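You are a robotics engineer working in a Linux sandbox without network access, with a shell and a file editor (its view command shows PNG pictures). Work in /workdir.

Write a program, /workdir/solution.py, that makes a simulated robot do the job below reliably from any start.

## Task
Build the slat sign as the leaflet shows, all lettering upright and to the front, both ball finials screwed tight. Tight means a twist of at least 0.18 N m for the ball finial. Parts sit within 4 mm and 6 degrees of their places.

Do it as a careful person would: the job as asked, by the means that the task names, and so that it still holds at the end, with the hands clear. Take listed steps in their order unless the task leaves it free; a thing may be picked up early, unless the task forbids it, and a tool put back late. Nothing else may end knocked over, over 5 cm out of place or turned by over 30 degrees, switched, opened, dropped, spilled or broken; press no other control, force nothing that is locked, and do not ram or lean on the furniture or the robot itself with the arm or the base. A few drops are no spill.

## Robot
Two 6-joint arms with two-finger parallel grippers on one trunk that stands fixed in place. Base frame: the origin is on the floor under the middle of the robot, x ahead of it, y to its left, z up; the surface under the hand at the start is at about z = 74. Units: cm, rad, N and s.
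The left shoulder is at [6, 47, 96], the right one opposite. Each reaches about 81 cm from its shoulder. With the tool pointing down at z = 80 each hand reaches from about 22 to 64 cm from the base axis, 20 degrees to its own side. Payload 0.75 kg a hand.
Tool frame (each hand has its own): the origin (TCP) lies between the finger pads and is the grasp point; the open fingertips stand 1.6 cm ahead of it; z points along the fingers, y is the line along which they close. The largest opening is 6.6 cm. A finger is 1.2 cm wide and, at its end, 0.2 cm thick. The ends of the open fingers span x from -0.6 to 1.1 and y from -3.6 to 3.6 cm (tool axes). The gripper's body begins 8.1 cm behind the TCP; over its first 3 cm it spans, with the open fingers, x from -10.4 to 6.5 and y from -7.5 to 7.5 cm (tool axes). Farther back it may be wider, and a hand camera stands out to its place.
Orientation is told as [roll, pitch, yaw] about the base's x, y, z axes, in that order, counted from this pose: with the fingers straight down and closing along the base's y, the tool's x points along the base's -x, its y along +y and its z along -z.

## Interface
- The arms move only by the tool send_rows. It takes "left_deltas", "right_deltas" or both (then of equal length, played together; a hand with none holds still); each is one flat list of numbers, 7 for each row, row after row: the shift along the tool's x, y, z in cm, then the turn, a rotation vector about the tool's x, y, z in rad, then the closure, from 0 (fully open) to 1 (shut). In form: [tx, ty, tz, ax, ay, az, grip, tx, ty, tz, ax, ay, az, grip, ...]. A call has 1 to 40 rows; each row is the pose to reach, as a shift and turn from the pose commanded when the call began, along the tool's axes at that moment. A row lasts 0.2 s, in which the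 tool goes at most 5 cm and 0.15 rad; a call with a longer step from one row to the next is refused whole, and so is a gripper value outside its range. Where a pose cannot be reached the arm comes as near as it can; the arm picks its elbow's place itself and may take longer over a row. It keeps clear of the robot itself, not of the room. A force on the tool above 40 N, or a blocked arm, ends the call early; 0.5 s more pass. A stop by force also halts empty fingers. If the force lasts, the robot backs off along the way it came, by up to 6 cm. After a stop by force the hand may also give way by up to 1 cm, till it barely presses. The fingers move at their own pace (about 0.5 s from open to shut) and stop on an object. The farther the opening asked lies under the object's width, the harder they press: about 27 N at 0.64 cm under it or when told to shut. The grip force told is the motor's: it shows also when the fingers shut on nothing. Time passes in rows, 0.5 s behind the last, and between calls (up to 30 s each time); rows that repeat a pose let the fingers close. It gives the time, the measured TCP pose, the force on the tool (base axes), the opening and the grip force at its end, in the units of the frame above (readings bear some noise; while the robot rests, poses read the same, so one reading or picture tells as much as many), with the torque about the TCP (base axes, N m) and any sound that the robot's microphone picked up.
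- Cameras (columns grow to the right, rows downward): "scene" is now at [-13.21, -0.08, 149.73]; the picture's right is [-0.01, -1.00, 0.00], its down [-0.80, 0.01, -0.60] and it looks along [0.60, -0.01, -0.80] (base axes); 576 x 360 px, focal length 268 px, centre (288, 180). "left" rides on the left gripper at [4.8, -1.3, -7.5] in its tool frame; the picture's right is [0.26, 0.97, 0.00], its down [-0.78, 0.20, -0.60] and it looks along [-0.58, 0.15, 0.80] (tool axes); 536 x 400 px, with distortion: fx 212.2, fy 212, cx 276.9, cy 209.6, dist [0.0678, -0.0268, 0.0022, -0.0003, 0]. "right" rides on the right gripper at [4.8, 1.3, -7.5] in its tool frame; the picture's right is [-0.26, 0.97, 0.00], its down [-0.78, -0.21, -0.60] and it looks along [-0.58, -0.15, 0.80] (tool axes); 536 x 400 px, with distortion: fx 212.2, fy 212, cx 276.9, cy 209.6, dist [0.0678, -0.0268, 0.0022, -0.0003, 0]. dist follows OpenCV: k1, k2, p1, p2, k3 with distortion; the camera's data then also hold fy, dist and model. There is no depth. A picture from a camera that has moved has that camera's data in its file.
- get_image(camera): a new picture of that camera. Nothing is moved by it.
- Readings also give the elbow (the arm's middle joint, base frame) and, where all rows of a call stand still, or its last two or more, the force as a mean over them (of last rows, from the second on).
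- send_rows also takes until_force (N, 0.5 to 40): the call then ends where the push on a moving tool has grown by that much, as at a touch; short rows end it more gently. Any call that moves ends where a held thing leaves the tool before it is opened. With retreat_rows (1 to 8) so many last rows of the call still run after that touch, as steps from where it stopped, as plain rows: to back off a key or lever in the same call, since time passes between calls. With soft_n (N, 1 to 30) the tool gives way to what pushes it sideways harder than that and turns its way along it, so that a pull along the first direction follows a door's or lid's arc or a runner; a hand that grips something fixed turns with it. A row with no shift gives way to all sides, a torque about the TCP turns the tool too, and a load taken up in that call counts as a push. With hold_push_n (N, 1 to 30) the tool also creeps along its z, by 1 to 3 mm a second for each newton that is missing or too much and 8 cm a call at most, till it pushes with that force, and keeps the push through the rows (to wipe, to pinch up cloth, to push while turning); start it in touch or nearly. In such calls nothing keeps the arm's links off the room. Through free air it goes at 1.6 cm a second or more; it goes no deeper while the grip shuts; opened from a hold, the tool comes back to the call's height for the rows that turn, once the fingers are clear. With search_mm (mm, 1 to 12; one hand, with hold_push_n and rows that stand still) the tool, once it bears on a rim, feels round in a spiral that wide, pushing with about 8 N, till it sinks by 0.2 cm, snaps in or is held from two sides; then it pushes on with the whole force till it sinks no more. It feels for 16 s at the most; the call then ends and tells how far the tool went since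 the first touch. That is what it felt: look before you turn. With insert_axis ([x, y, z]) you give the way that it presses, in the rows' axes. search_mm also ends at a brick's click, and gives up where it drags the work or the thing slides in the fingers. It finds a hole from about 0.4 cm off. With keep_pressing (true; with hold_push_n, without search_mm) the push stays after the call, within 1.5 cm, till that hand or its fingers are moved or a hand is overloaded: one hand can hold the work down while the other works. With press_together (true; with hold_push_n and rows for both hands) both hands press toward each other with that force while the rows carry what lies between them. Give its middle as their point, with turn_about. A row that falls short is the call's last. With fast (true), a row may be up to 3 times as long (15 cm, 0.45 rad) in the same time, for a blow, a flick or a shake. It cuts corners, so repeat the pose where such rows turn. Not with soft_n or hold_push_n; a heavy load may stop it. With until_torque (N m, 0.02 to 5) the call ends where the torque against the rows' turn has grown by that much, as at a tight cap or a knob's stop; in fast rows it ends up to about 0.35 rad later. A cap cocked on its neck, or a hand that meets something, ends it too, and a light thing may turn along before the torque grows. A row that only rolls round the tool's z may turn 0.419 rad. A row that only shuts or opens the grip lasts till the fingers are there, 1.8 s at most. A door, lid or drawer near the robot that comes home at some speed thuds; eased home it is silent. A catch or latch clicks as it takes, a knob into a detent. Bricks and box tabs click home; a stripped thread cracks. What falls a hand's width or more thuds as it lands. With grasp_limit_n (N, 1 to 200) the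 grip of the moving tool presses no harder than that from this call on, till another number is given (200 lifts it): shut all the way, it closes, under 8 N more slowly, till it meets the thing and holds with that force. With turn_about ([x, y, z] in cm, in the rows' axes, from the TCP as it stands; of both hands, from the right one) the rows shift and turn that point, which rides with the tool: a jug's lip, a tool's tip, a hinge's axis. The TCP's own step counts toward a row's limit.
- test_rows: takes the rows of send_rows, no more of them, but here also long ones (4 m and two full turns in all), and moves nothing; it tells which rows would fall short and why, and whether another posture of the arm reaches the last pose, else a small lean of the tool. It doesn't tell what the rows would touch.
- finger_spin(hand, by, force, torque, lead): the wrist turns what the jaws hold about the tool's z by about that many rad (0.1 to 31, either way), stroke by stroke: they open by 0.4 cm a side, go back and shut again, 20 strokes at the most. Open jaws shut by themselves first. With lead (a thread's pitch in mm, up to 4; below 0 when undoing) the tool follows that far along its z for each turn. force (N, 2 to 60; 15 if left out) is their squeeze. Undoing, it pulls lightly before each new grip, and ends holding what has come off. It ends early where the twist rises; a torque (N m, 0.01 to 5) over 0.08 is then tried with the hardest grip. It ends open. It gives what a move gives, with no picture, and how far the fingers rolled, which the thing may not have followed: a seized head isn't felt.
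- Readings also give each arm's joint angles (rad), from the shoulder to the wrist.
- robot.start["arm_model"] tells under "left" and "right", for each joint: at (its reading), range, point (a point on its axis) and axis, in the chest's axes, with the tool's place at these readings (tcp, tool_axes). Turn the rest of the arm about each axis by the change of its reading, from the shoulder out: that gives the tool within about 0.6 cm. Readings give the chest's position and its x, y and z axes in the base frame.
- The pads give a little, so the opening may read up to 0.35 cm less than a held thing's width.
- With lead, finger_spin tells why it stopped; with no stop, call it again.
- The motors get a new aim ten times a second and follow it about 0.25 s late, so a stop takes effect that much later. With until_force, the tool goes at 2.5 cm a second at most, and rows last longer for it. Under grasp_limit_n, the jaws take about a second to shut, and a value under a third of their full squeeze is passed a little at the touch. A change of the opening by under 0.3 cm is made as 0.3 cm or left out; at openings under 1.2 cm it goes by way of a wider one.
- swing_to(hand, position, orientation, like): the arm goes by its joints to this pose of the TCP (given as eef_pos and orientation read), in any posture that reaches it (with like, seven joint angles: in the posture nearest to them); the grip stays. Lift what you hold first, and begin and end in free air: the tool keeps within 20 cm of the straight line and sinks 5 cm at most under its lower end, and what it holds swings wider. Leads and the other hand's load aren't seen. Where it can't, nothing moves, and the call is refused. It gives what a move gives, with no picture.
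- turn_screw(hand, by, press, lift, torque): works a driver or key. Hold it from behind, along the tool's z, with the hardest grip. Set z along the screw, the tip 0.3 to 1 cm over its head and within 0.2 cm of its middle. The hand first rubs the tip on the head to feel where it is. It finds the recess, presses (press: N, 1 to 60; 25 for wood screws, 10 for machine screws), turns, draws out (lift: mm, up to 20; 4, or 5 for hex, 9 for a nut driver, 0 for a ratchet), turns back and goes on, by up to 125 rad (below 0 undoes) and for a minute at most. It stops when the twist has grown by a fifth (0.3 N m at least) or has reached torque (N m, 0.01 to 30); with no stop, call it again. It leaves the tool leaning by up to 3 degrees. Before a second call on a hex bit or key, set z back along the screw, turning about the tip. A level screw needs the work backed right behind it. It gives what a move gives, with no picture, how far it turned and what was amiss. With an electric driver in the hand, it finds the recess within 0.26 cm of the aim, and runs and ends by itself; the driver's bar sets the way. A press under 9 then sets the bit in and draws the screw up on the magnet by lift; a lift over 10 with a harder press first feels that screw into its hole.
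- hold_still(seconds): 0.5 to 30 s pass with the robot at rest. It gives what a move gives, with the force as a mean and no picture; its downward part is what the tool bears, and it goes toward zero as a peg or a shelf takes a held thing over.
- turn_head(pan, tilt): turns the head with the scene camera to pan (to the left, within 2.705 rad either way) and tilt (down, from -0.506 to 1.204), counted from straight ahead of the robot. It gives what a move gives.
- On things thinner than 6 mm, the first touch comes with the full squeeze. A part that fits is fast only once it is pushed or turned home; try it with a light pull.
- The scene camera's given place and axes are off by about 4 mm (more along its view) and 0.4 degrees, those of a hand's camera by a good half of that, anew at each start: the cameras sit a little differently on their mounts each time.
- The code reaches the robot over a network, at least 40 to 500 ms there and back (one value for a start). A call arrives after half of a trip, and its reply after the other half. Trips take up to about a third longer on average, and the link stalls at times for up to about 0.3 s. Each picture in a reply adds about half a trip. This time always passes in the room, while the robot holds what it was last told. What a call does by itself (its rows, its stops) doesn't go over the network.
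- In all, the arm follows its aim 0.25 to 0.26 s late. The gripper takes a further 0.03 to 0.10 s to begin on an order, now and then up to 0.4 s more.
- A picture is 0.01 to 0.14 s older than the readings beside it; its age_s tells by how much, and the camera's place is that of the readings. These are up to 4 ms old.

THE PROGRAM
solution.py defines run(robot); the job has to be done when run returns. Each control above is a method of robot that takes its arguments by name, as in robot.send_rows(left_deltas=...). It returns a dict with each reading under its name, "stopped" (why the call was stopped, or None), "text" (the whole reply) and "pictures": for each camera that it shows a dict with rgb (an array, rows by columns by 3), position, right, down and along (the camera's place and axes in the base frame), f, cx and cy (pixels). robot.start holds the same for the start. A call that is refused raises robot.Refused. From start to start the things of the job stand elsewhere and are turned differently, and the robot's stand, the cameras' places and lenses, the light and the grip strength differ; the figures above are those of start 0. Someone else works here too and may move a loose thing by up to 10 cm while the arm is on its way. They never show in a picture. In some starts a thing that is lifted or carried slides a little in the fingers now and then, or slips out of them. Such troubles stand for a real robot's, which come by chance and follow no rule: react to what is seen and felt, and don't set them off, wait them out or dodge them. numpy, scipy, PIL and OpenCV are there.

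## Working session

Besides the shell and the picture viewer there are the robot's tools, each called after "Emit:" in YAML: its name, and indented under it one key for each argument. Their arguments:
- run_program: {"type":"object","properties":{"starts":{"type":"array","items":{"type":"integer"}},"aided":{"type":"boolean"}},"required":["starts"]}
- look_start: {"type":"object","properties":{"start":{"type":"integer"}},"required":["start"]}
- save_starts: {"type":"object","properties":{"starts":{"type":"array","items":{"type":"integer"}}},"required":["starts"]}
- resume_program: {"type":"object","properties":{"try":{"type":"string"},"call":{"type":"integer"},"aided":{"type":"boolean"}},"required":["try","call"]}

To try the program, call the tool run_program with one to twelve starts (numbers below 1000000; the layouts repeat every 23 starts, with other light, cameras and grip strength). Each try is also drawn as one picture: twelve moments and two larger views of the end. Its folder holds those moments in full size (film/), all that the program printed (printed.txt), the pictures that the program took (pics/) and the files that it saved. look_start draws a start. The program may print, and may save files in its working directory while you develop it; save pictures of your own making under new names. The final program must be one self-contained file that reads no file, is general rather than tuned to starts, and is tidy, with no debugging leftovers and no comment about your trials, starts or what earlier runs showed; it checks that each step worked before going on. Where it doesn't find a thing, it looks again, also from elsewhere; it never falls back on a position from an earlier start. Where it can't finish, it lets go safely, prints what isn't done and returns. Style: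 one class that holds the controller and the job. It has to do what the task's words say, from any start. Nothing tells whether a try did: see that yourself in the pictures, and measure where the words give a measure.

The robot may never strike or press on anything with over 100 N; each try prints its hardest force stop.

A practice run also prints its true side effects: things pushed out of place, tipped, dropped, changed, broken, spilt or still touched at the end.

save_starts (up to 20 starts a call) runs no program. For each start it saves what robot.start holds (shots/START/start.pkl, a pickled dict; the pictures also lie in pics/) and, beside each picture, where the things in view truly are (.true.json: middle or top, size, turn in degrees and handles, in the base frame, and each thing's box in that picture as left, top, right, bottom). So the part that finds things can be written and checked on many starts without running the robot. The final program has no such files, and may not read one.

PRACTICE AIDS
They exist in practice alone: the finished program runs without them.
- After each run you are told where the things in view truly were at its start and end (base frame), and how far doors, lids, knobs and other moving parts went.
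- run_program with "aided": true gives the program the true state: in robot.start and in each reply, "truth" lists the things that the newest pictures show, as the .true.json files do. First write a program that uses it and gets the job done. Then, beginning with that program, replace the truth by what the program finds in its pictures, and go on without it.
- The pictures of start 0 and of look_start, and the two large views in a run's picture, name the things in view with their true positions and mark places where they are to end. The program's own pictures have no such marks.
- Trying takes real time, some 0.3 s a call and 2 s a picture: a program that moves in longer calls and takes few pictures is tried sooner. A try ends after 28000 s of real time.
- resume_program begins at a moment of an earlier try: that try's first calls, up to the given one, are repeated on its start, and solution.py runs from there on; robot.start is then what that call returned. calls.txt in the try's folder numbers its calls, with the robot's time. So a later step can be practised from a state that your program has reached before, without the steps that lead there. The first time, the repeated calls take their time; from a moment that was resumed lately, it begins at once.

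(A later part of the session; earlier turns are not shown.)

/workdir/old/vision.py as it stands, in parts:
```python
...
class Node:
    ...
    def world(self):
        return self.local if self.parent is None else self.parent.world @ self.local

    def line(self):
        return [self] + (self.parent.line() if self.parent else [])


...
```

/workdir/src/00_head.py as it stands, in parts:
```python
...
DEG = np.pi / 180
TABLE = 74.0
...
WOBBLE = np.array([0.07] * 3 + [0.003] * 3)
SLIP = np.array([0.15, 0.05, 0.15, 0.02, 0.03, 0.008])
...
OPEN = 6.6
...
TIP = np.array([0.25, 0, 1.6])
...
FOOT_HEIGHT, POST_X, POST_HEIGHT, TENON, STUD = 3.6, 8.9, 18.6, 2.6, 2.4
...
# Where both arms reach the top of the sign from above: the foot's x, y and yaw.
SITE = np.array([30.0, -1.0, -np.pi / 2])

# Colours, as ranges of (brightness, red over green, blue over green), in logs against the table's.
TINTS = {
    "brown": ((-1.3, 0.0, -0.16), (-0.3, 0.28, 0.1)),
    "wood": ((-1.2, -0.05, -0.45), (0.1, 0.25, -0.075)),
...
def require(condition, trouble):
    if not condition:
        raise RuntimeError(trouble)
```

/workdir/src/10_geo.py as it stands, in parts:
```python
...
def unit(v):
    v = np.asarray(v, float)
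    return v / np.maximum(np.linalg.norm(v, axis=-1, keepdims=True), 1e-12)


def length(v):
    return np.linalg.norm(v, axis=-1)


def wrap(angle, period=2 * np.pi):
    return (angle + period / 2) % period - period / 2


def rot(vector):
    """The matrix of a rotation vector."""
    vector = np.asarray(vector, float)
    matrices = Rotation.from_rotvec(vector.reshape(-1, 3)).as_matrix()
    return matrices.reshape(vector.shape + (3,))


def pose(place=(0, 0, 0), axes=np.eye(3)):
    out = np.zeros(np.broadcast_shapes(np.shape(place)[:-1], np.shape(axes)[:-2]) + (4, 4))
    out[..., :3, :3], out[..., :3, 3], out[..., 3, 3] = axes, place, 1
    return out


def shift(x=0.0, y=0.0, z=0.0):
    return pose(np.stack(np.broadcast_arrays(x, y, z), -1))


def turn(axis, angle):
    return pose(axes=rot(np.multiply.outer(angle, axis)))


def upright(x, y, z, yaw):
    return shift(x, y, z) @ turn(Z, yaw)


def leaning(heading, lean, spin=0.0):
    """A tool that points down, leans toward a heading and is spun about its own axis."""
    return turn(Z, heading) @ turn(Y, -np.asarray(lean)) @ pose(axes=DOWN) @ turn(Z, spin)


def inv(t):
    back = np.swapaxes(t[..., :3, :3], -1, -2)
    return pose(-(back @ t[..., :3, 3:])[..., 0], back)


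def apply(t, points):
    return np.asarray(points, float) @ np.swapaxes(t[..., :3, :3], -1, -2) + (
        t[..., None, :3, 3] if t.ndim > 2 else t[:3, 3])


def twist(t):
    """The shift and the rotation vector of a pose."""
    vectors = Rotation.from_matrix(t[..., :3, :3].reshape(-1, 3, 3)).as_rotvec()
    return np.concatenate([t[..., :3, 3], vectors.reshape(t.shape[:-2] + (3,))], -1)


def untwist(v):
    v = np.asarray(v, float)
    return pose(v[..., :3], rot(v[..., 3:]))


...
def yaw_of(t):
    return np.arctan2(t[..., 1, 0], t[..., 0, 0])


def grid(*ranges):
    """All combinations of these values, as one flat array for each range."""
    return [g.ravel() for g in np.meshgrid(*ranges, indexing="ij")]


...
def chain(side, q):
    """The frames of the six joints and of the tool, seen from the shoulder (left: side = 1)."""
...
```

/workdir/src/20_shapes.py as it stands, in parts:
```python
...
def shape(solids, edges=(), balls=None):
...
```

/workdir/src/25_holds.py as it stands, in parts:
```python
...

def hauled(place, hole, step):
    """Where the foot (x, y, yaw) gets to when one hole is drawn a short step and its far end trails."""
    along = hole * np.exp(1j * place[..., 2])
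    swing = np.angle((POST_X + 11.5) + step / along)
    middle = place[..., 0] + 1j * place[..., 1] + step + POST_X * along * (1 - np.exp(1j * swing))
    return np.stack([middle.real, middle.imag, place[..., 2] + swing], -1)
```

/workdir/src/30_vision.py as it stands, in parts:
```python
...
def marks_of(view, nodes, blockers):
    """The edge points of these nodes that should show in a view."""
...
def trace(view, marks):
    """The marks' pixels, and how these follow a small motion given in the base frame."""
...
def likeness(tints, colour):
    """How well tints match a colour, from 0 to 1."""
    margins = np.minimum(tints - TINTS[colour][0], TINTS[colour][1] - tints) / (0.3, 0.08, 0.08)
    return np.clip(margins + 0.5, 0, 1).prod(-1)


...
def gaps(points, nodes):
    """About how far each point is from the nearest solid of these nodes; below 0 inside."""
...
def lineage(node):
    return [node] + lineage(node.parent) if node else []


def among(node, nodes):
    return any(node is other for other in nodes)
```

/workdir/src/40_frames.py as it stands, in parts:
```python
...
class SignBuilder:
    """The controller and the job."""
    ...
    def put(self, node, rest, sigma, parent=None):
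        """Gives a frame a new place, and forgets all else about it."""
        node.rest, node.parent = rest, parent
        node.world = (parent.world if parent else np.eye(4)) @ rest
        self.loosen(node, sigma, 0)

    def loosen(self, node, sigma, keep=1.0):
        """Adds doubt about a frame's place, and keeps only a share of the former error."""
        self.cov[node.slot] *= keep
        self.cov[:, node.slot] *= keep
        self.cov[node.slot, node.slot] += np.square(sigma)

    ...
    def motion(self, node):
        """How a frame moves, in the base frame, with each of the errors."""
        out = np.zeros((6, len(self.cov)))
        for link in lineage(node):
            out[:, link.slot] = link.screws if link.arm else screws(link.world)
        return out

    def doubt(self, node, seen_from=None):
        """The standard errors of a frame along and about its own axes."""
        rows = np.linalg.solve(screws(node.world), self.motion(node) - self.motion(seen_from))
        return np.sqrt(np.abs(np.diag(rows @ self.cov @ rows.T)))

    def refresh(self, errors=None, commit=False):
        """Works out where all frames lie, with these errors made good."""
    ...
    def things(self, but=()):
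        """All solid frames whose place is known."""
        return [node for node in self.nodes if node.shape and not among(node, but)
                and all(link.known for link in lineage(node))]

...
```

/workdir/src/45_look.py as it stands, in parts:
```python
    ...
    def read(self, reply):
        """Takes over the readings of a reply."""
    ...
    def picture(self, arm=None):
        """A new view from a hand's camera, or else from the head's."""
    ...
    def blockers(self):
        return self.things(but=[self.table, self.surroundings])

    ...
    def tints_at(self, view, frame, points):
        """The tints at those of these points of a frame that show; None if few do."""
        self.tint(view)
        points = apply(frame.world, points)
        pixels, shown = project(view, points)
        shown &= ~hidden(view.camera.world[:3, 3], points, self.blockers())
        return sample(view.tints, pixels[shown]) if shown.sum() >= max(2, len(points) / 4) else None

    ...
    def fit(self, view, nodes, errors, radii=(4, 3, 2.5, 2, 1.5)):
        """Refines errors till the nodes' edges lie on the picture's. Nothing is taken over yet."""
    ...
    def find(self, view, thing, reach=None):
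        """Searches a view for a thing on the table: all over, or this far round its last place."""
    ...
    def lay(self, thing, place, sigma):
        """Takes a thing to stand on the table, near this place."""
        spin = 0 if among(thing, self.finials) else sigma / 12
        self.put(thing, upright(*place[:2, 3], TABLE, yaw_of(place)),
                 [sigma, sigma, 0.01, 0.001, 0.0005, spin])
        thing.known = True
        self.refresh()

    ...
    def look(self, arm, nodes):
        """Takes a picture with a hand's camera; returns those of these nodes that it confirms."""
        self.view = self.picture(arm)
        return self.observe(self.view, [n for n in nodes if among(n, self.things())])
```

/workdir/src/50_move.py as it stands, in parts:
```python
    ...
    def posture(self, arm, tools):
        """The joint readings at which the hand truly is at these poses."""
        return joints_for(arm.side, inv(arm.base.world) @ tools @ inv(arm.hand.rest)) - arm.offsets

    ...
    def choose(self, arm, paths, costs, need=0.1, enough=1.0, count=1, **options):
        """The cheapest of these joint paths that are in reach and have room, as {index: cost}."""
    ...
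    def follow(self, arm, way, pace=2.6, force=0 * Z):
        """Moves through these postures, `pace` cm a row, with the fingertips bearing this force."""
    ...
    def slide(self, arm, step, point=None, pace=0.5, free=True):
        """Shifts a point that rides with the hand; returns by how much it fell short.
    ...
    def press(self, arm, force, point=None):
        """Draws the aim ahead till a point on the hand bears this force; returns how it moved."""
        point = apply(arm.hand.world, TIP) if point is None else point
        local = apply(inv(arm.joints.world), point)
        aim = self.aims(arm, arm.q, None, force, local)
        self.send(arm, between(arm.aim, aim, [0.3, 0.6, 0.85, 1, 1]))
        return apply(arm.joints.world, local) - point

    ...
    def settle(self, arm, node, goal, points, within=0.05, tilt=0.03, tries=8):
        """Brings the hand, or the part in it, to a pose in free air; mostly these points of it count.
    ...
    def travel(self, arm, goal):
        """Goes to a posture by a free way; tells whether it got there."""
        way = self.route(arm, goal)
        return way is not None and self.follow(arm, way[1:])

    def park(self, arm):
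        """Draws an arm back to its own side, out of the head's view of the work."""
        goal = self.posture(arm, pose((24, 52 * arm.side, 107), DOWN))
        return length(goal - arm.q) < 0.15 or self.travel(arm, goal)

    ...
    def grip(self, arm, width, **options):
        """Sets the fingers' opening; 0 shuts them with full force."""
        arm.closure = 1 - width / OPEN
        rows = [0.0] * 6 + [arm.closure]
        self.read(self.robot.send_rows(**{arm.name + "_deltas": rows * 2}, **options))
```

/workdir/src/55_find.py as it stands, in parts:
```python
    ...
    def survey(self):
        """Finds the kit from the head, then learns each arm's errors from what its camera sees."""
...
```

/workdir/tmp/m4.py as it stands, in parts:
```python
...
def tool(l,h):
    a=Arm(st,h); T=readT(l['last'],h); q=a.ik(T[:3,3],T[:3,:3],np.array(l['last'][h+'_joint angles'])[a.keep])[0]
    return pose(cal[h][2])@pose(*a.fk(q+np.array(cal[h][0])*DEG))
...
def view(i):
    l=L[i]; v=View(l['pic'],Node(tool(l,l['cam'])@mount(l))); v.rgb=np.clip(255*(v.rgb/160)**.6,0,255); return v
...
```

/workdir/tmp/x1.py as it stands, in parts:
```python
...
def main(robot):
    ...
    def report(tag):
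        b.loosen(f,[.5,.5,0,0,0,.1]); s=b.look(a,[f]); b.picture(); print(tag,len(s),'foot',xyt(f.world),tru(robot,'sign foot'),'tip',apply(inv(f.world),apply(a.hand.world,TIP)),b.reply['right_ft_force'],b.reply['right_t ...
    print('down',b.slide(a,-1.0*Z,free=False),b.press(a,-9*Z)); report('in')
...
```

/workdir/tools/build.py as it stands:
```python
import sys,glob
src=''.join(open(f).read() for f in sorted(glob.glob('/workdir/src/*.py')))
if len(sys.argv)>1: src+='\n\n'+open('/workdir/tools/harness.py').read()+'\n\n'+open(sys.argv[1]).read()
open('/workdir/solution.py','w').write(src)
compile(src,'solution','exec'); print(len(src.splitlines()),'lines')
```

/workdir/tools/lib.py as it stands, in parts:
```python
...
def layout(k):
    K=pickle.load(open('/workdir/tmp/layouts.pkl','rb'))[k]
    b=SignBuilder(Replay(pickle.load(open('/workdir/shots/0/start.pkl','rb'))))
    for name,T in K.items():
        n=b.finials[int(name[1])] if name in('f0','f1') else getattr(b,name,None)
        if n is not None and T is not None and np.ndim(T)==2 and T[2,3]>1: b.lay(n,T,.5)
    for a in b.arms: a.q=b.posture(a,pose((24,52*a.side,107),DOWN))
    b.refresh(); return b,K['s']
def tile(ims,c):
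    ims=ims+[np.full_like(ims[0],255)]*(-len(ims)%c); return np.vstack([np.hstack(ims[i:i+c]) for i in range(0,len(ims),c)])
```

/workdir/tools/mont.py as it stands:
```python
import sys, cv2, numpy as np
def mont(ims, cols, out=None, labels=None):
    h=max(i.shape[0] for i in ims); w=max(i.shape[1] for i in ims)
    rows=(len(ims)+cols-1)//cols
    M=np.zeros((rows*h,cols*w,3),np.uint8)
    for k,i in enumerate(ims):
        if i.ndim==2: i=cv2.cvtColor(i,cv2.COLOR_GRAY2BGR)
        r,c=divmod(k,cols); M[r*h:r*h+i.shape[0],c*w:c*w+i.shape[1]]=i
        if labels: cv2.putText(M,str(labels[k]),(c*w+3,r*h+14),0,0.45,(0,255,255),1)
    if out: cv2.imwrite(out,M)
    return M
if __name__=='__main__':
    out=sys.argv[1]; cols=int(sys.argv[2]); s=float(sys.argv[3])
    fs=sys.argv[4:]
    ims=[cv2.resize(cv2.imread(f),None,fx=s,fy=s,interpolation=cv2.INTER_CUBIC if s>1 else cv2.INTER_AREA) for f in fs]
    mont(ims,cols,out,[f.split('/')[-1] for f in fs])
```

View /workdir/tmp/a.png

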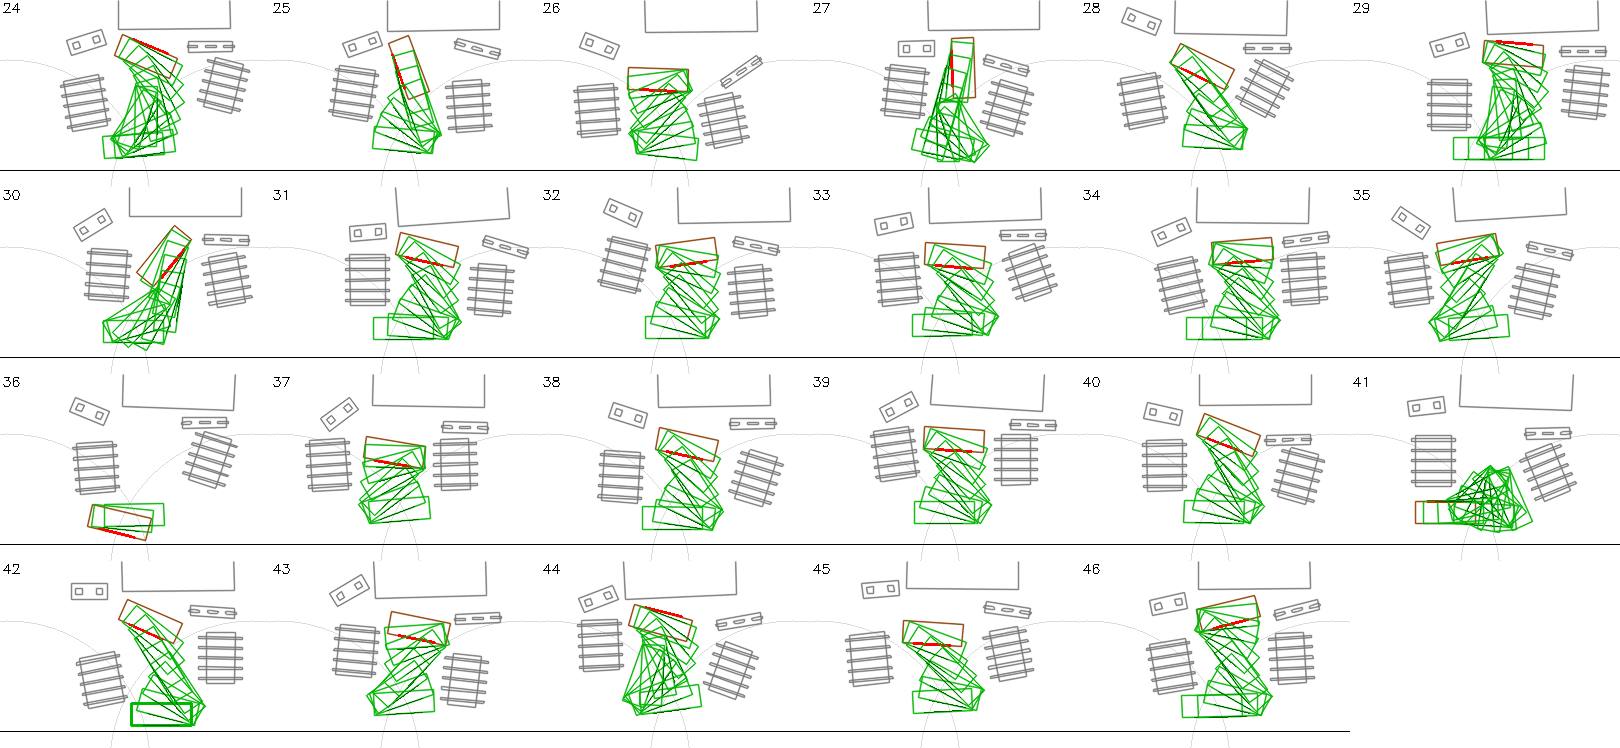

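```bash
cd /workdir && cat > src/60_haul.py <<'EOF'

    # ----------------------------------------------------------------------- hauling the foot

    def chart(self):
        """Works out what it costs to haul the foot to a good site, from each place and by each hole."""
        counts = 35, 33, 49
        places = CHART_CORNER + CHART_CELL * np.stack(grid(*map(np.arange, counts)), 1)
        frames = upright(*places.T[:2], TABLE, places[:, 2])
        others = self.things(but=[self.table, self.foot, *self.left.body, *self.right.body])
        floor = np.stack(grid(np.arange(0, 90, 0.5), np.arange(-45, 45, 0.5), TABLE + 1.3), 1)
        free = np.minimum(gaps(floor, others), gaps(floor - Z, others)).reshape(180, 180)
        rim = np.stack(grid(np.linspace(-11.5, 11.5, 13), np.linspace(-4.25, 4.25, 5), 0), 1)
        rim = rim[(np.abs(rim[:, 0]) > 11) | (np.abs(rim[:, 1]) > 4)]
        room = map_coordinates(free, (2 * apply(frames, rim) + 90 * Y).T[:2], order=1, mode="nearest")
        crowding = 4 * np.maximum(2 - room.min(0).reshape(counts), 0) ** 2
        holes = apply(frames, np.outer([-1, 1], POST_X * X))
        spans = np.min([length((holes - arm.base.world[:3, 3])[..., :2]).T for arm in self.arms], 0)
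        tolls = 1 + crowding + 0.3 * np.maximum(spans - 64, 0).reshape(2, *counts) ** 2
        values = [np.minimum(unrest(places).reshape(counts) + crowding, 500)] * 2
        for k in [0, 1] * 45:
            ends, risks = hauled(places[:, None], 2 * k - 1, HAULS[:12])
            onward = (charted(tolls[k] + values[k], ends) + risks).min(1).reshape(counts)
            values[k] = np.minimum(values[k], onward)
            values[1 - k] = np.minimum(values[1 - k], values[k] + tolls[k] + 4)
        return SimpleNamespace(crowding=crowding, tolls=tolls, values=values)

    def next_haul(self, chart, pinned, slack):
        """The hole to draw next and the places that the foot is to pass, or None if it may stay."""
        start = np.r_[self.foot.world[:2, 3], yaw_of(self.foot.world)][None]
        steps = np.stack(grid(HAULS[:-1], HAULS, HAULS))
        least, best = (unrest(start) + charted(chart.crowding, start))[0] - slack, None
        for k, hole in enumerate((-1, 1)):
            places, costs = [start], (hole != pinned) * (charted(chart.tolls[k], start) + 4)
            for step in steps:
                ends, risks = hauled(places[-1], hole, step)
                costs = costs + (charted(chart.tolls[k], ends) + risks) * np.abs(step) / 3
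                places.append(ends)
            costs += np.minimum(charted(chart.values[k], ends),
                                unrest(ends) + charted(chart.crowding, ends))
            costs += 0.3 * np.abs(np.diff(steps, axis=0)).sum(0) / 3
            if costs.min() < least:
                x, y, yaw = np.array([at[costs.argmin()] for at in places[1:3]]).T
                least, best = costs.min(), (hole, upright(x, y, TABLE, yaw))
        return best

    def pin(self, arm, foot, hole, spin):
        """The tool's poses with its shut fingertips in a hole of the foot, from corner to corner."""
        tips = (foot @ shift(hole * POST_X, 0, FOOT_HEIGHT - 0.55))[..., :3, 3]
        out = (tips - arm.base.world[:3, 3]) * (1, 1, 0)
        lean = np.arcsin(np.clip((length(out) - 56) / 22, 0, 0.8))
        return (pose(tips, rot(np.cross(unit(out), Z) * lean[..., None]))
                @ leaning(yaw_of(foot) + spin, 0) @ pose(0.15 * X - TIP))

    def hook(self, hole, way):
        """Sets shut fingertips into a hole of the foot; returns the arm and its spin if they are in."""
        foot, spins, options = self.foot, (np.arange(4) + 0.5) * np.pi / 2, {}
        for arm in self.arms:
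            tools = self.pin(arm, np.array([foot.world, *way]), hole, spins[:, None])
            paths = self.posture(arm, shift(z=1.2) @ tools)
            costs = length(paths[:, -1, [1, 5]] * (3, 1))
            for i, cost in self.choose(arm, paths, costs, enough=0.3, width=0, ignore=[
                    foot, *arm.other.body]).items():
                options[cost] = arm, spins[i]
        require(options, "no hand reaches the foot")
        arm, spin = options[min(options)]
        if not self.come_near(arm, foot, lambda: self.pin(arm, foot.world, hole, spin), 0):
            return None
        goal = self.pin(arm, foot.world, hole, spin)
        self.settle(arm, arm.hand, shift(z=1) @ goal, [TIP], 0.08)
        self.slide(arm, -Z, free=False)
        self.press(arm, -PIN_PRESS * Z)
        if self.look(arm, [foot]) and self.is_hooked(arm, hole):
            return arm, spin
        return self.unhook(arm)

    def is_hooked(self, arm, hole):
        tip = apply(inv(self.foot.world) @ arm.hand.world, TIP) - (hole * POST_X, 0, FOOT_HEIGHT)
        return length(tip[:2]) < 0.8 and tip[2] < -0.05

    def unhook(self, arm):
        self.press(arm, 0 * Z)
        self.slide(arm, 3 * Z, pace=1)

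    def haul_foot(self):
        """The foot is too wide to grip. It is drawn to the site by its holes, one at a time."""
        foot, chart, hooked, pinned, friction = self.foot, self.chart(), None, 0, 10.0
        for count in range(45):
            hole, way = self.next_haul(chart, pinned if hooked else 0, 2 + 0.3 * count) or (0, None)
            if hooked:
                arm, spin = hooked
                path = hole == pinned and self.posture(arm, self.pin(arm, way, hole, spin))
                if hole != pinned or not self.choose(arm, path[None], 0, ignore=[foot]):
                    hooked = self.unhook(arm)
            if not hole:
                return
            if not hooked:
                hooked, pinned = self.hook(hole, way), hole
                continue
            start, goal = apply(np.array([foot.world, way[-1]]), [hole * POST_X * X])[:, 0]
            self.follow(arm, path, 0.7, friction * unit(goal - start) - PIN_PRESS * Z)
            step = (apply(arm.hand.world, TIP) - start) * (1, 1, 0)
            friction = np.clip(friction + 3 * (goal - start - step) @ unit(goal - start), 3, 20)
            place = np.r_[foot.world[:2, 3], yaw_of(foot.world)]
            for _ in range(4):
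                place, _ = hauled(place, hole, (step[0] + 1j * step[1]) / 4)
            self.lay(foot, upright(*place[:2], TABLE, place[2]), 0.7)
            print('haul', hole, arm.name, goal - start, step, friction, xyt(foot.world))
            if not (self.look(arm, [foot]) and self.is_hooked(arm, hole)):
                hooked = self.unhook(arm)
                self.seek(foot)
            print('   ', xyt(foot.world), apply(inv(self.foot.world) @ arm.hand.world, TIP), self.reply[arm.name + '_ft_force'])
        raise RuntimeError("the foot did not get to the site")
EOF
cat > src/57_handle.py <<'EOF'

    def seek(self, part):
        """Searches for a part that is not where it was, with the head and then with the hands."""
        thing = lineage(part)[-1]
        for arm in self.arms:
            self.park(arm)
        views = itertools.chain([self.picture()], *map(self.lookouts, self.arms))
        require(any(self.find(view, thing, 13) or self.find(view, thing) for view in views),
                f"the {thing.name} is lost")

    def sees(self, arm, part):
        """Looks at a part and its neighbours with a hand's camera; tells whether it is in its place."""
        near = [other for other in self.parts if other.parent is part.parent is not None]
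        if not among(part, self.look(arm, near or [part])):
            return False
        spots = [point for point, _, weight in part.probes if weight > 0]
        tints = self.tints_at(self.view, part, spots) if part.colour else None
        return tints is None or likeness(tints, part.colour[0]).mean() > 0.3

    # ------------------------------------------------------------------------ taking the parts

    def hover(self, arm, tool, distance):
        """Goes to about this far behind a tool pose."""
        inward = unit((arm.base.world - tool)[:3, 3] * (1, 1, 0))
        draw, rise = grid([0, 2, 4, 7], [0, 3, -2])
        tools = pose(np.outer(draw, inward) + np.outer(rise, Z)) @ tool @ shift(z=-distance)
        postures = self.posture(arm, tools)
        return any(self.travel(arm, postures[i])
                   for i in self.choose(arm, postures[:, None], draw + np.abs(rise), 0.3, count=2))

    def come_near(self, arm, part, tool, opening):
        """Nears a part in two stages, and looks at each; tells whether the part is still there."""
        self.park(arm.other)
        self.grip(arm, opening or OPEN)
        self.loosen(lineage(part)[-1], [0.15, 0.15, 0, 0, 0, 0.01])
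        for distance in (11, 4.5):
            require(self.hover(arm, tool(), distance), f"there is no way to the {part.name}")
            if not self.sees(arm, part):
                self.seek(part)
                return False
        if not opening:
            self.grip(arm, 0)
        return True

    def plan(self, parts, seats, costs, rise):
        """The best (arm, part, hold, seat) to take one of these parts and lower it to one of these seats."""
        options = {}
        for arm, part in itertools.product(self.arms, parts):
            holds, room = part.holds, {"width": part.holds.opening, "ignore": arm.other.body}
            ways = part.world @ np.concatenate([holds.taken, shift(z=holds.lift) @ holds.taken[:, 2:]], 1)
            takes = self.choose(arm, self.posture(arm, ways), holds.costs, enough=0.3, count=200, **room)
            if takes:
                seat, hold = grid(np.arange(len(seats)), list(takes))
                ways = np.concatenate([holds.held, shift(z=rise) @ holds.held[:, 2:]], 1)
                totals = costs[seat] + np.tile(list(takes.values()), len(seats))
                paths = self.posture(arm, seats[seat, None] @ ways[hold])
                for i, cost in self.choose(arm, paths, totals, enough=0.6, **room).items():
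                    options[cost] = arm, part, hold[i], seat[i]
        require(options, f"no hand can take the {parts[0].name} to its place")
        return options[min(options)]

    def take(self, arm, part, hold):
        """Grips a part and lifts it; tells whether it is in the hand."""
        holds = part.holds
        if not self.come_near(arm, part, lambda: part.world @ holds.taken[hold, 2], holds.opening):
            return False
        _, before, grasp = part.world @ holds.taken[hold]
        self.settle(arm, arm.hand, before, [TIP], 0.1)
        short = self.slide(arm, apply(grasp, TIP) - apply(arm.hand.world, TIP), apply(arm.hand.world, TIP))
        if length(short) > 0.15:
            short = self.slide(arm, short, apply(arm.hand.world, TIP))
        self.grip(arm, 0)
        print('take', part.name, arm.name, 'short', short, 'width', arm.width)
        if abs(arm.width + 0.15 - holds.width) > 0.4:
            self.let_go(arm, part, hold)
            return False
        off = twist(inv(holds.held[hold, 2] @ pose(TIP)) @ inv(part.world) @ arm.hand.world @ pose(TIP))
        self.put(arm.grasp, pose(TIP), SLIP, arm.hand)
        self.put(part, inv(holds.held[hold, 2] @ pose(TIP) @ untwist(off * (1, 0, 1, 0, 1, 0))), 0,
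                 arm.grasp)
        arm.held = part
        self.slide(arm, holds.lift * Z, pace=0.8)
        seen = self.look(arm, [part])
        print('   held', len(seen), arm.width, twist(arm.grasp.rest))
        return True

    def let_go(self, arm, part, hold):
        """Opens the fingers and draws them off a part."""
        arm.held = None
        self.grip(arm, part.holds.opening)
        way = part.world @ part.holds.held[hold]
        self.slide(arm, (way[0] - way[2])[:3, 3], pace=1)

    def clear_way(self):
        """Sets the rail and the finials aside, out of the way of the foot."""
        for part in (*self.finials, self.rail):
            x, y, yaw = grid(np.arange(23, 40, 2.0), np.arange(-50, 45, 3.0), np.arange(12) * np.pi / 6)
            seats = upright(x, y, TABLE, yaw)
            others = self.things(but=[self.table, part, *self.left.body, *self.right.body])
            points = apply(seats, part.shape.balls[:, :3])
            room = np.minimum(gaps(points, others).min(1), np.abs(points[..., 1] - SITE[1]).min(1) - 20)
            seats, y = seats[room > 3.2], y[room > 3.2]
            for _ in range(4):
                arm, _, hold, seat = self.plan([part], seats, -0.1 * np.abs(y), 3)
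                if self.take(arm, part, hold):
                    break
            goal = seats[seat]
            require(self.travel(arm, self.posture(arm, shift(z=3) @ goal @ inv(part.world) @ arm.hand.world)), 'x')
            self.settle(arm, part, shift(z=1) @ goal, [0 * Z], 0.4)
            print('down', self.slide(arm, (TABLE - 0.1 - part.world[2, 3]) * Z, free=False), self.reply[arm.name + '_ft_force'])
            self.lay(part, part.world, 0.2)
            self.let_go(arm, part, hold)
            print('set', part.name, xyt(goal), self.sees(arm, part), xyt(part.world))
EOF
python - <<'EOF'
def sub(f,a,b,n=1):
    s=open(f).read(); assert a in s,(f,a); open(f,'w').write(s.replace(a,b,n))
sub('src/00_head.py','''-np.pi / 2])
''','''-np.pi / 2])
CHART_CORNER, CHART_CELL = np.array([21, -27, 0]), np.array([1.5, 1.5, 7.5 * DEG])
HAULS = np.r_[np.outer([3, 1.5], np.exp(2j * np.pi * np.arange(12) / 12)).ravel(), 0]
PIN_PRESS = 8.0
''')
s=open('src/25_holds.py').read()
s=s[:s.index('def hauled')]+'''def hauled(place, hole, step):
    """Where the foot (x, y, yaw) gets to when a hole is drawn by a short step, given as x + iy.

    The far end trails. Pushing it ahead is less sure, which the second result puts a price on.
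    """
    along = hole * np.exp(1j * place[..., 2])
    swing = np.angle(POST_X + 11.5 + step / along)
    middle = place[..., 0] + 1j * place[..., 1] + step + POST_X * along * (1 - np.exp(1j * swing))
    return (np.stack([middle.real, middle.imag, place[..., 2] + swing], -1),
            np.minimum((step / along).real, 0) ** 2 / 4)


def unrest(places):
    """What it costs to leave the foot at these places."""
    off = np.concatenate([places[..., :2] - SITE[:2], wrap(places[..., 2:] - SITE[2])], -1)
    return length(off / (1.5, 0.7, 3.5 * DEG)) ** 2


def charted(table, places):
    """Reads a table over the foot's places."""
    cells = (places % (1e3, 1e3, 2 * np.pi) - 1e3 * (places < 0) * (1, 1, 0) - CHART_CORNER) / CHART_CELL
    return map_coordinates(table, np.moveaxis(cells, -1, 0), order=1, cval=500)

'''
s=s.replace("cells = (places % (1e3, 1e3, 2 * np.pi) - 1e3 * (places < 0) * (1, 1, 0) - CHART_CORNER) / CHART_CELL","cells = (places - CHART_CORNER) / CHART_CELL\n    cells[..., 2] %= table.shape[2] - 1")
open('src/25_holds.py','w').write(s)
EOF
cat > tools/harness.py <<'EOF'
import pickle, time, traceback, os, glob
np.set_printoptions(precision=2, suppress=True, linewidth=200)
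class Recorder:
    def __init__(s, robot):
        s.robot=robot; s.start=robot.start; s.Refused=robot.Refused; s.log=[('start',{},robot.start)]; s.truth={}; s.base=0
    def __getattr__(s, name):
        f=getattr(s.robot,name)
        def call(**kw):
            try: r=f(**kw)
            except s.Refused as e:
                s.log.append((name,kw,'REFUSED '+str(e))); print('#',s.n(),name,'REFUSED',e); raise
            c=dict(r)
            if r.get('pictures'): c['pictures']={k:{**p,'rgb':cv2.imencode('.png',np.asarray(p['rgb']))[1]} for k,p in r['pictures'].items()}
            s.log.append((name,kw,c))
            if r.get('truth'): s.truth=r['truth']
            if r.get('stopped'): print('#',s.n(),name,'STOPPED',r['stopped'])
            extra=[l for l in r.get('text','').split('\n') if l and 'allow a turn' not in l and not l.startswith(('clock','left_','right_','chest','head pan','taken'))]
            if extra: print('#',s.n(),name,' | '.join(extra)[:400])
            return r
        return call
    def n(s): return s.base+len(s.log)-1
def state(b):
    d={k:v for k,v in b.__dict__.items() if k not in('robot','view','reply') and not callable(v)}
    for a in b.arms: a.view=None
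    return d
def save(b,tag):
    pickle.dump((b.robot.n(),state(b)),open(f'cp_{tag}.pkl','wb')); print('== checkpoint',tag,'call',b.robot.n(),'cpu',round(time.process_time()))
def load(robot,run,tag):
    n,d=pickle.load(open(f'/workdir/runs/{run}/cp_{tag}.pkl','rb'))
    b=SignBuilder(SimpleNamespace(start=pickle.load(open('/workdir/shots/0/start.pkl','rb'))))
    fresh=b.nodes; b.__dict__.update(d); b.robot=robot; robot.base=n
    for old,new in zip(b.nodes,fresh):
        old.shape=new.shape; old.probes=new.probes
        for k,v in new.__dict__.items():
            if k=='holds' or not hasattr(old,k): setattr(old,k,v)
    return b
def trace_views(b):
    """Saves an overlay of each hand picture after the fit."""
    inner=b.observe
    def observe(view,nodes,search=True):
        out=inner(view,nodes,search); s=2
        im=cv2.resize(view.rgb[:,:,::-1].astype(np.uint8),None,fx=s,fy=s,interpolation=cv2.INTER_CUBIC)
        nodes=[n for n in nodes if len(n.shape.edges)]
        m=marks_of(view,nodes,b.blockers()) if nodes else None
        if m is not None and len(m.owner):
            for p,o in zip(trace(view,m)[0],m.owner): cv2.circle(im,tuple((((p+.5)*s-.5)*16).astype(int)),6,(255,255,0) if among(nodes[o],out) else (255,0,255),-1,cv2.LINE_AA,4)
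        cv2.imwrite(f'v{b.robot.n():04d}.jpg',im,[cv2.IMWRITE_JPEG_QUALITY,88])
        return out
    b.observe=observe
def run(robot):
    r=robot if getattr(robot,'replay',False) is True else Recorder(robot); t0=time.process_time()
    try: main(r)
    except Exception: print(traceback.format_exc()[-900:])
    finally:
        print('calls',r.n(),'cpu',round(time.process_time()-t0))
        if r is not robot: pickle.dump(r.log,open('log.pkl','wb'))
def tru(robot,name,k=0):
    t=[t for t in robot.truth if t['name']==name] if robot.truth else []
    return (t[k]['centre'],t[k].get('yaw')) if len(t)>k else None
def xyt(T): return np.r_[T[:3,3],yaw_of(T)/DEG]
EOF
cat >> tools/lib.py <<'EOF'
def xyt(T): return np.r_[T[:3,3],yaw_of(T)/DEG]
EOF
cat > tmp/h1.py <<'EOF'
import sys; sys.path.insert(0,'tools')
from lib import *
for k in map(int,sys.argv[1:]) if len(sys.argv)>1 else range(23):
    b,s=layout(k); b.rail.known=False
    for f in b.finials: f.known=False
    chart=b.chart(); cur=0; log=''
    for i in range(45):
        r=b.next_haul(chart,cur,2+.3*i)
        if not r: break
        cur=r[0]; log+='a b'[cur+1]; b.lay(b.foot,r[1][-1],.1)
    print(s,log,xyt(b.foot.world),flush=True)
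EOF
python tmp/h1.py 18 2 3 20
```

```text
42 bbbbbbbbaaaaaaaaa [ 24.51  -3.11  74.   -88.95]
26 aaaaaabbbbb [ 28.9    0.13  74.   -88.96]
27 bbbbbbbbbbaaaab [ 29.66  -1.52  74.   -92.89]
44 aaaaaaaaaabbbbbbb [ 29.53  -0.83  74.   -90.16]
```

```bash
cd /workdir && python - <<'EOF'
def sub(f,a,b,n=1):
    s=open(f).read(); assert a in s,(f,a); open(f,'w').write(s.replace(a,b,n))
sub('src/60_haul.py','''(charted(chart.tolls[k], ends) + risks) * np.abs(step) / 3''','''(charted(chart.tolls[k], ends) + risks - 0.3) * np.abs(step) / 3''')
EOF
python tmp/h1.py 18 2 3 20
cat > tmp/x3.py <<'EOF'
def main(robot):
    b=SignBuilder(robot); trace_views(b)
    b.survey(); save(b,'survey')
    b.clear_way(); save(b,'clear')
    b.haul_foot(); save(b,'haul'); print(xyt(b.foot.world))
EOF
python tools/build.py tmp/x3.py
```

```text
42 bbbbbaaaaaaaaa [ 24.18  -3.46  74.   -89.43]
26 aaaabbbb [ 30.58   1.04  74.   -87.34]
27 bbbbbbbbbaaaa [ 27.91  -0.84  74.   -97.82]
44 aaaaaabbbbbb [ 29.12  -0.62  74.   -89.81]
1581 lines
```

Emit:
run_program:
  starts: [0]

```text
start 0: the program ran to its end; ended at 260 s after 131 calls; force stops 0; side effects: none; picture: runs/019_start0/film.png
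truly, at the start (base frame, cm): sign foot middle [63.0, -7.2, 75.8], turned -77.0 degrees; grooved post middle [66.1, 19.7, 86.5], turned -79.0 degrees; grooved post middle [67.6, 11.8, 86.5], turned 101.0 degrees; spacer strip middle [37.9, -31.7, 75.6], turned -87.0 degrees; green slat middle [46.9, 15.3, 75.9], turned -80.0 degrees; spacer strip middle [41.8, -31.5, 75.6], turned -87.0 degrees; blue slat middle [35.1, 13.3, 75.9], turned -80.0 degrees; spacer strip middle [45.7, -31.2, 75.6], turned -87.0 degrees; white slat middle [50.8, 16.0, 75.9], turned -80.0 degrees; spacer strip middle [49.6, -31.0, 75.6], turned -87.0 degrees; yellow slat middle [39.0, 14.0, 75.9], turned -80.0 degrees; spacer strip middle [53.5, -30.8, 75.6], turned -87.0 degrees; red slat middle [42.9, 14.7, 75.9], turned -80.0 degrees; cross rail middle [50.2, -6.5, 74.7], turned -99.0 degrees; red star middle [64.0, -33.4, 77.3], turned -77.0 degrees; white star middle [65.6, -40.2, 77.3], turned -77.0 degrees
truly, at the end (base frame, cm): sign foot middle [28.4, -2.8, 75.8], turned -88.0 degrees; grooved post middle [66.1, 19.7, 86.5], turned -79.0 degrees; grooved post middle [67.6, 11.8, 86.5], turned 101.0 degrees; spacer strip middle [37.9, -31.7, 75.6], turned -87.0 degrees; green slat middle [46.9, 15.3, 75.9], turned -80.0 degrees; spacer strip middle [41.8, -31.5, 75.6], turned -87.0 degrees; blue slat middle [35.1, 13.3, 75.9], turned -80.0 degrees; spacer strip middle [45.7, -31.2, 75.6], turned -87.0 degrees; white slat middle [50.8, 16.0, 75.9], turned -80.0 degrees; spacer strip middle [49.6, -31.0, 75.6], turned -87.0 degrees; yellow slat middle [39.0, 14.0, 75.9], turned -80.0 degrees; spacer strip middle [53.5, -30.8, 75.6], turned -87.0 degrees; red slat middle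 [42.9, 14.7, 75.9], turned -80.0 degrees; cross rail middle [26.6, -35.2, 74.7], turned 90.0 degrees; red star middle [64.0, -33.4, 77.3], turned -77.0 degrees; white star middle [65.6, -40.2, 77.3], turned -77.0 degrees
3.31] [8.91 0.05 3.18] [11.8, 2.3, 5.2]
haul 1 right [-6. -0. -0.] [-5.98 -0.56  0.  ] 10.24024487966424 [  56.51   -8.86   74.   -109.26]
    [  56.94   -8.78   74.   -109.93] [ 9.15 -0.25  3.38] [12.5, 4.4, 5.8]
haul 1 right [-5.2  3.  -0. ] [-3.93  1.09  0.  ] 16.391525352929335 [  54.58   -8.43   74.   -121.15]
    [  54.98   -8.33   74.   -121.55] [ 9.19 -0.21  3.33] [11.5, -2.1, 6.2]
haul 1 right [-5.6  1.5 -0. ] [-5.42  0.91  0.  ] 17.36747792703611 [  51.18   -8.69   74.   -134.83]
    [  51.61   -8.82   74.   -135.86] [ 9.17 -0.24  3.29] [14.7, 3.7, 5.0]
haul 1 right [-6. -0. -0.] [-5.79 -0.85  0.  ] 17.986099422423358 [  46.65  -10.66   74.   -144.18]
    [  47.04  -10.72   74.   -144.62] [ 9.19 -0.22  3.28] [12.2, 1.7, 8.0]
haul 1 right [-5.2 -0.  -0. ] [-5.36 -0.47  0.  ] 17.503238406234956 [  42.23  -12.06   74.   -151.25]
    [  42.49  -12.04   74.   -150.69] [ 9.18 -0.23  3.26] [12.1, 5.5, 4.5]
haul -1 right [-3.  0. -0.] [-3.24 -0.74  0.  ] 16.77426397555436 [  39.5   -13.21   74.   -147.65]
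    [  39.8   -13.13   74.   -149.26] [-8.7  -0.29  3.22] [10.6, 3.0, 4.4]
haul -1 right [-5.2  3.  -0. ] [-3.99  1.93  0.  ] 20.0 [  36.82  -12.59   74.   -138.13]
    [  37.13  -12.43   74.   -139.67] [-8.63 -0.31  3.28] [11.9, 0.5, 3.6]
haul -1 right [-3.9   2.25  0.  ] [-3.48  1.8   0.  ] 20.0 [  34.83  -11.77   74.   -129.09]
    [  35.17  -11.66   74.   -129.82] [-8.66 -0.32  3.29] [6.7, -1.9, 1.0]
haul -1 right [-5.2  3.   0. ] [-4.42  2.52  0.  ] 20.0 [  32.61  -10.33   74.   -115.56]
    [  32.98  -10.15   74.   -115.79] [-8.68 -0.32  3.27] [7.9, -0.8, 0.9]
haul -1 right [-4.1  1.5  0. ] [-4.22  1.24  0.  ] 19.9171117062982 [  30.56   -9.56   74.   -103.45]
    [  31.02   -9.42   74.   -103.93] [-8.75 -0.33  3.27] [5.9, -3.6, 3.7]
haul -1 right [-2.8   0.75 -0.  ] [-1.46 -0.01  0.  ] 20.0 [ 30.17  -9.55  74.   -99.91]
    [  30.5    -9.32   74.   -100.99] [-8.69 -0.31  3.26] [8.0, -4.8, 11.0]
haul -1 right [-3.9   2.25  0.  ] [-1.16  0.95  0.  ] 20.0 [ 29.89  -8.47  74.   -97.36]
    [ 30.14  -8.75  74.   -98.08] [-9.27 -0.29  3.25] [7.4, -12.7, 12.0]
haul -1 right [-4.1  4.1  0. ] [-2.58  3.53  0.  ] 20.0 [ 28.77  -5.3   74.   -90.32]
    [ 29.06  -5.57  74.   -91.27] [-9.26 -0.3   3.22] [1.0, -20.7, 17.1]
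haul -1 right [-2.6  3.  -0. ] [-1.78  3.14  0.  ] 20.0 [ 28.01  -2.42  74.   -86.55]
    [ 28.23  -2.67  74.   -87.68] [-9.24 -0.23  3.16] [3.5, -11.4, 10.9]
== checkpoint haul call 131 cpu 22
[ 28.23  -2.67  74.   -87.68]
calls 131 cpu 22
```

```bash
cd /workdir && head -22 runs/019_start0/printed.txt | cut -c1-200
```

```text
== checkpoint survey call 18 cpu 8
take finial right short [0.01 0.17 0.05] width 2.62
   held 1 2.62 [ 0.3  -0.    1.46 -0.01  0.01 -0.  ]
down [-0.02 -0.   -0.27] [-2.8, -0.8, 18.3]
set finial [ 31. -50.  74.   0.] True [ 30.95 -49.93  74.    -0.55]
take finial right short [-0.08 -0.09 -0.09] width 2.64
   held 1 2.64 [ 0.33  0.01  1.49 -0.    0.01  0.  ]
down [ 0.03  0.03 -0.25] [-1.8, -1.3, 14.2]
set finial [ 37. -50.  74. 180.] True [ 36.91 -49.89  74.   179.75]
take cross rail right short [-0.06 -0.06 -0.04] width 2.3
   held 1 2.28 [ 0.11 -0.    1.52  0.    0.   -0.  ]
down [ 0.06  0.07 -0.12] [-0.3, -0.7, 11.5]
set cross rail [ 27. -35.  74.  90.] True [ 26.93 -35.11  74.    89.62]
== checkpoint clear call 76 cpu 11
haul 1 right [-6. -0.  0.] [-5.94 -1.08  0.  ] 10.182771107981742 [ 59.99  -7.82  74.   -93.05]
    [ 60.06  -7.82  74.   -93.31] [8.91 0.05 3.18] [11.8, 2.3, 5.2]
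haul 1 right [-6. -0. -0.] [-5.98 -0.56  0.  ] 10.24024487966424 [  56.51   -8.86   74.   -109.26]
    [  56.94   -8.78   74.   -109.93] [ 9.15 -0.25  3.38] [12.5, 4.4, 5.8]
haul 1 right [-5.2  3.  -0. ] [-3.93  1.09  0.  ] 16.391525352929335 [  54.58   -8.43   74.   -121.15]
    [  54.98   -8.33   74.   -121.55] [ 9.19 -0.21  3.33] [11.5, -2.1, 6.2]
haul 1 right [-5.6  1.5 -0. ] [-5.42  0.91  0.  ] 17.36747792703611 [  51.18   -8.69   74.   -134.83]
    [  51.61   -8.82   74.   -135.86] [ 9.17 -0.24  3.29] [14.7, 3.7, 5.0]
```

View /workdir/runs/019_start0/film.png

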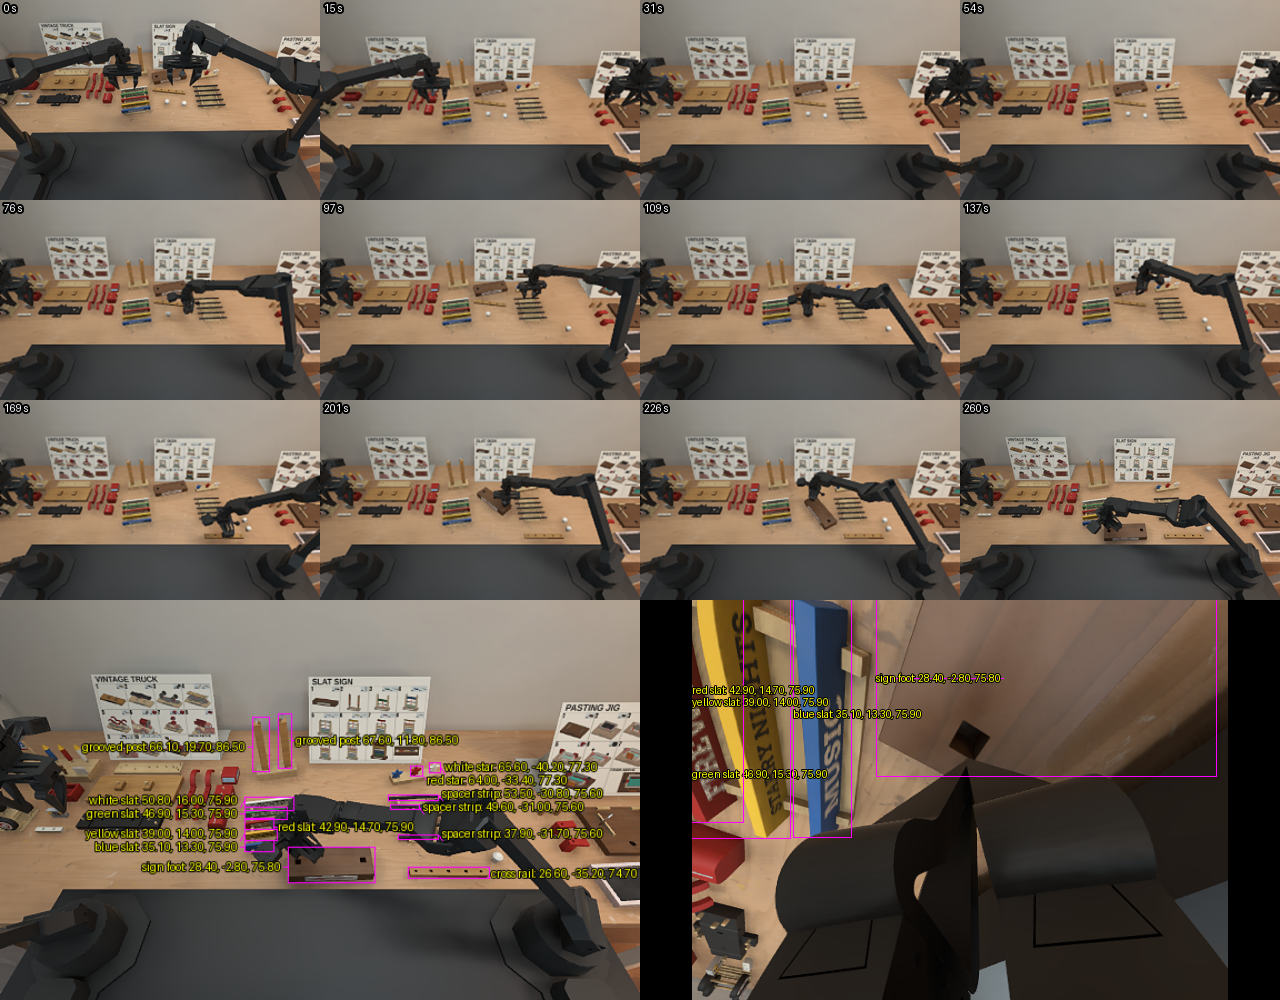

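```bash
cd /workdir
python - <<'EOF'
def sub(f,a,b,n=1):
    s=open(f).read(); assert a in s,(f,a); open(f,'w').write(s.replace(a,b,n))
sub('tools/harness.py','class Recorder:','''import builtins
def print(*a):
    with open('dbg.txt','a') as f: builtins.print(*[round(float(x),3) if isinstance(x,(float,np.floating)) else x for x in a],file=f)
class Recorder:''')
sub('tools/harness.py',"except Exception: print(traceback.format_exc()[-900:])","except Exception: print(traceback.format_exc()[-1200:]); builtins.print(traceback.format_exc()[-200:])")
sub('src/60_haul.py','costs = length(paths[:, -1, [1, 5]] * (3, 1))','costs = 8 * paths[:, -1, 1] + np.abs(paths[:, -1, 5])')
EOF
cat > src/70_job.py <<'EOF'

    # ---------------------------------------------------------------------- fitting the parts

    def vantage(self, arm, part, supports, points):
        """The posture in which an arm's camera best shows how these points of a part lie to its supports."""
        places = apply(part.world, points)
        aim, heading, lean, spin, distance = grid(
            np.arange(len(places) + 1), np.arange(0, 360, 20) * DEG, np.arange(40, 90, 15) * DEG,
            np.arange(4) * np.pi / 2, [14, 18, 23])
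        sights = pose(np.r_[places, [places.mean(0)]][aim]) @ leaning(heading, lean, spin)
        postures = self.posture(arm, sights @ shift(z=-distance) @ turn(Y, 12 * DEG)
                                @ pose(-arm.lens[:3, 3]))
        costs = 0.1 * distance + 0.5 * np.abs(postures[:, [3, 5]]).sum(1) + 3 * self.random.random(len(aim))
        options = list(self.choose(arm, postures[:, None], costs, need=1.2, enough=2, count=30))
        require(options, f"no camera gets a view of the {part.name}")
        nearest = [min(supports, key=lambda node: gaps(place, [node])) for place in places]
        misses = np.concatenate([np.c_[np.eye(3), np.cross(place, np.eye(3))][:2]
                                 @ (self.motion(part) - self.motion(support))
                                 for place, support in zip(places, nearest)])
        q, cov, nodes, doubts = arm.q, self.cov.copy(), [part, *supports], []
        for node in (arm.hand, arm.other.hand):
            self.loosen(node, WOBBLE)
        for arm.q in postures[options]:
            self.refresh()
            marks = marks_of(arm.view, nodes, self.blockers())
            rows = np.zeros((0, len(cov)))
            if len(marks.owner):
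                motions = np.array([self.motion(node) for node in nodes]) - self.motion(arm.camera)
                rows = np.einsum("nk,nka,nam->nm", marks.normals, trace(arm.view, marks)[1],
                                 motions[marks.owner], optimize=True)
                shown = np.bincount(marks.owner, marks.weights)
                rows *= np.sqrt(marks.weights / (1 + shown / 60)[marks.owner])[:, None]
            across = misses @ self.cov @ rows.T
            doubts.append(np.trace(misses @ self.cov @ misses.T - across @ np.linalg.solve(
                np.eye(len(rows)) + rows @ self.cov @ rows.T, across.T)))
        arm.q, self.cov = q, cov
        self.refresh()
        print('vantage', np.sqrt(np.sort(doubts)[[0, len(doubts) // 2]] / len(places)) * 10, [v[options[np.argmin(doubts)]] for v in (aim, heading / DEG, lean / DEG, spin / DEG, distance)])
        return postures[options[np.argmin(doubts)]]

    def line_up(self, arm, part, entry, supports, points, within):
        """Holds a part just over its entry, till the other hand's camera sees it in line."""
        goal = self.posture(arm, shift(z=2.5) @ entry() @ inv(part.world) @ arm.hand.world)
        require(self.travel(arm, goal), f"there is no way to the place of the {part.name}")
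        self.loosen(arm.grasp, SLIP)
        self.loosen(self.foot, [0.15, 0.15, 0, 0, 0, 0.01])
        print('own', len(self.look(arm, [part])), len(self.look(arm, supports)), twist(arm.grasp.rest))
        self.travel(arm.other, self.vantage(arm.other, part, supports, points))
        for _ in range(6):
            seen = self.look(arm.other, [part, *supports])
            misses = apply(shift(z=0.5) @ entry(), points) - apply(part.world, points)
            print('#', self.robot.n(), 'seen', len(seen), 'miss', misses.round(2).tolist(), twist(inv(entry()) @ part.world)[3:] / DEG, self.doubt(part, supports[0]) * 10)
            if length(misses[:, :2]).max() < within and np.abs(misses[:, 2]).max() < 0.4:
                return True
            print('   settle', self.settle(arm, part, shift(z=0.5) @ entry(), points, 0.7 * within, tilt=0.015))
        return False
EOF
cat > tmp/x4.py <<'EOF'
def main(robot):
    b=load(robot,'019_start0','haul'); trace_views(b); f=b.foot
    for a in b.arms: b.park(a); a.view=b.picture(a)
    for hole in (1,):
        seat=lambda: f.world@upright(hole*POST_X,0,FOOT_HEIGHT,np.pi*(hole>0))
        a,p,h,_=b.plan(b.posts,seat()[None],np.zeros(1),TENON+2.5); print(a.name,h,twist(p.holds.held[h,2]))
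        print(b.take(a,p,h)); save(b,'post')
        b.line_up(a,p,lambda:shift(z=TENON)@seat(),[f],[-TENON*Z],.05); save(b,'lined')
        for d in (1.0,1.0,1.0,.5):
            s=b.slide(a,-d*Z,apply(p.world,-TENON*Z),.25,free=False); b.loosen(a.grasp,SLIP); b.look(a.other,[p,f])
            print('#',robot.n(),'short',s,b.reply[a.name+'_ft_force'],twist(inv(seat())@p.world)*([1]*3+[1/DEG]*3))
EOF
python tools/build.py tmp/x4.py
```

```text
1646 lines
```

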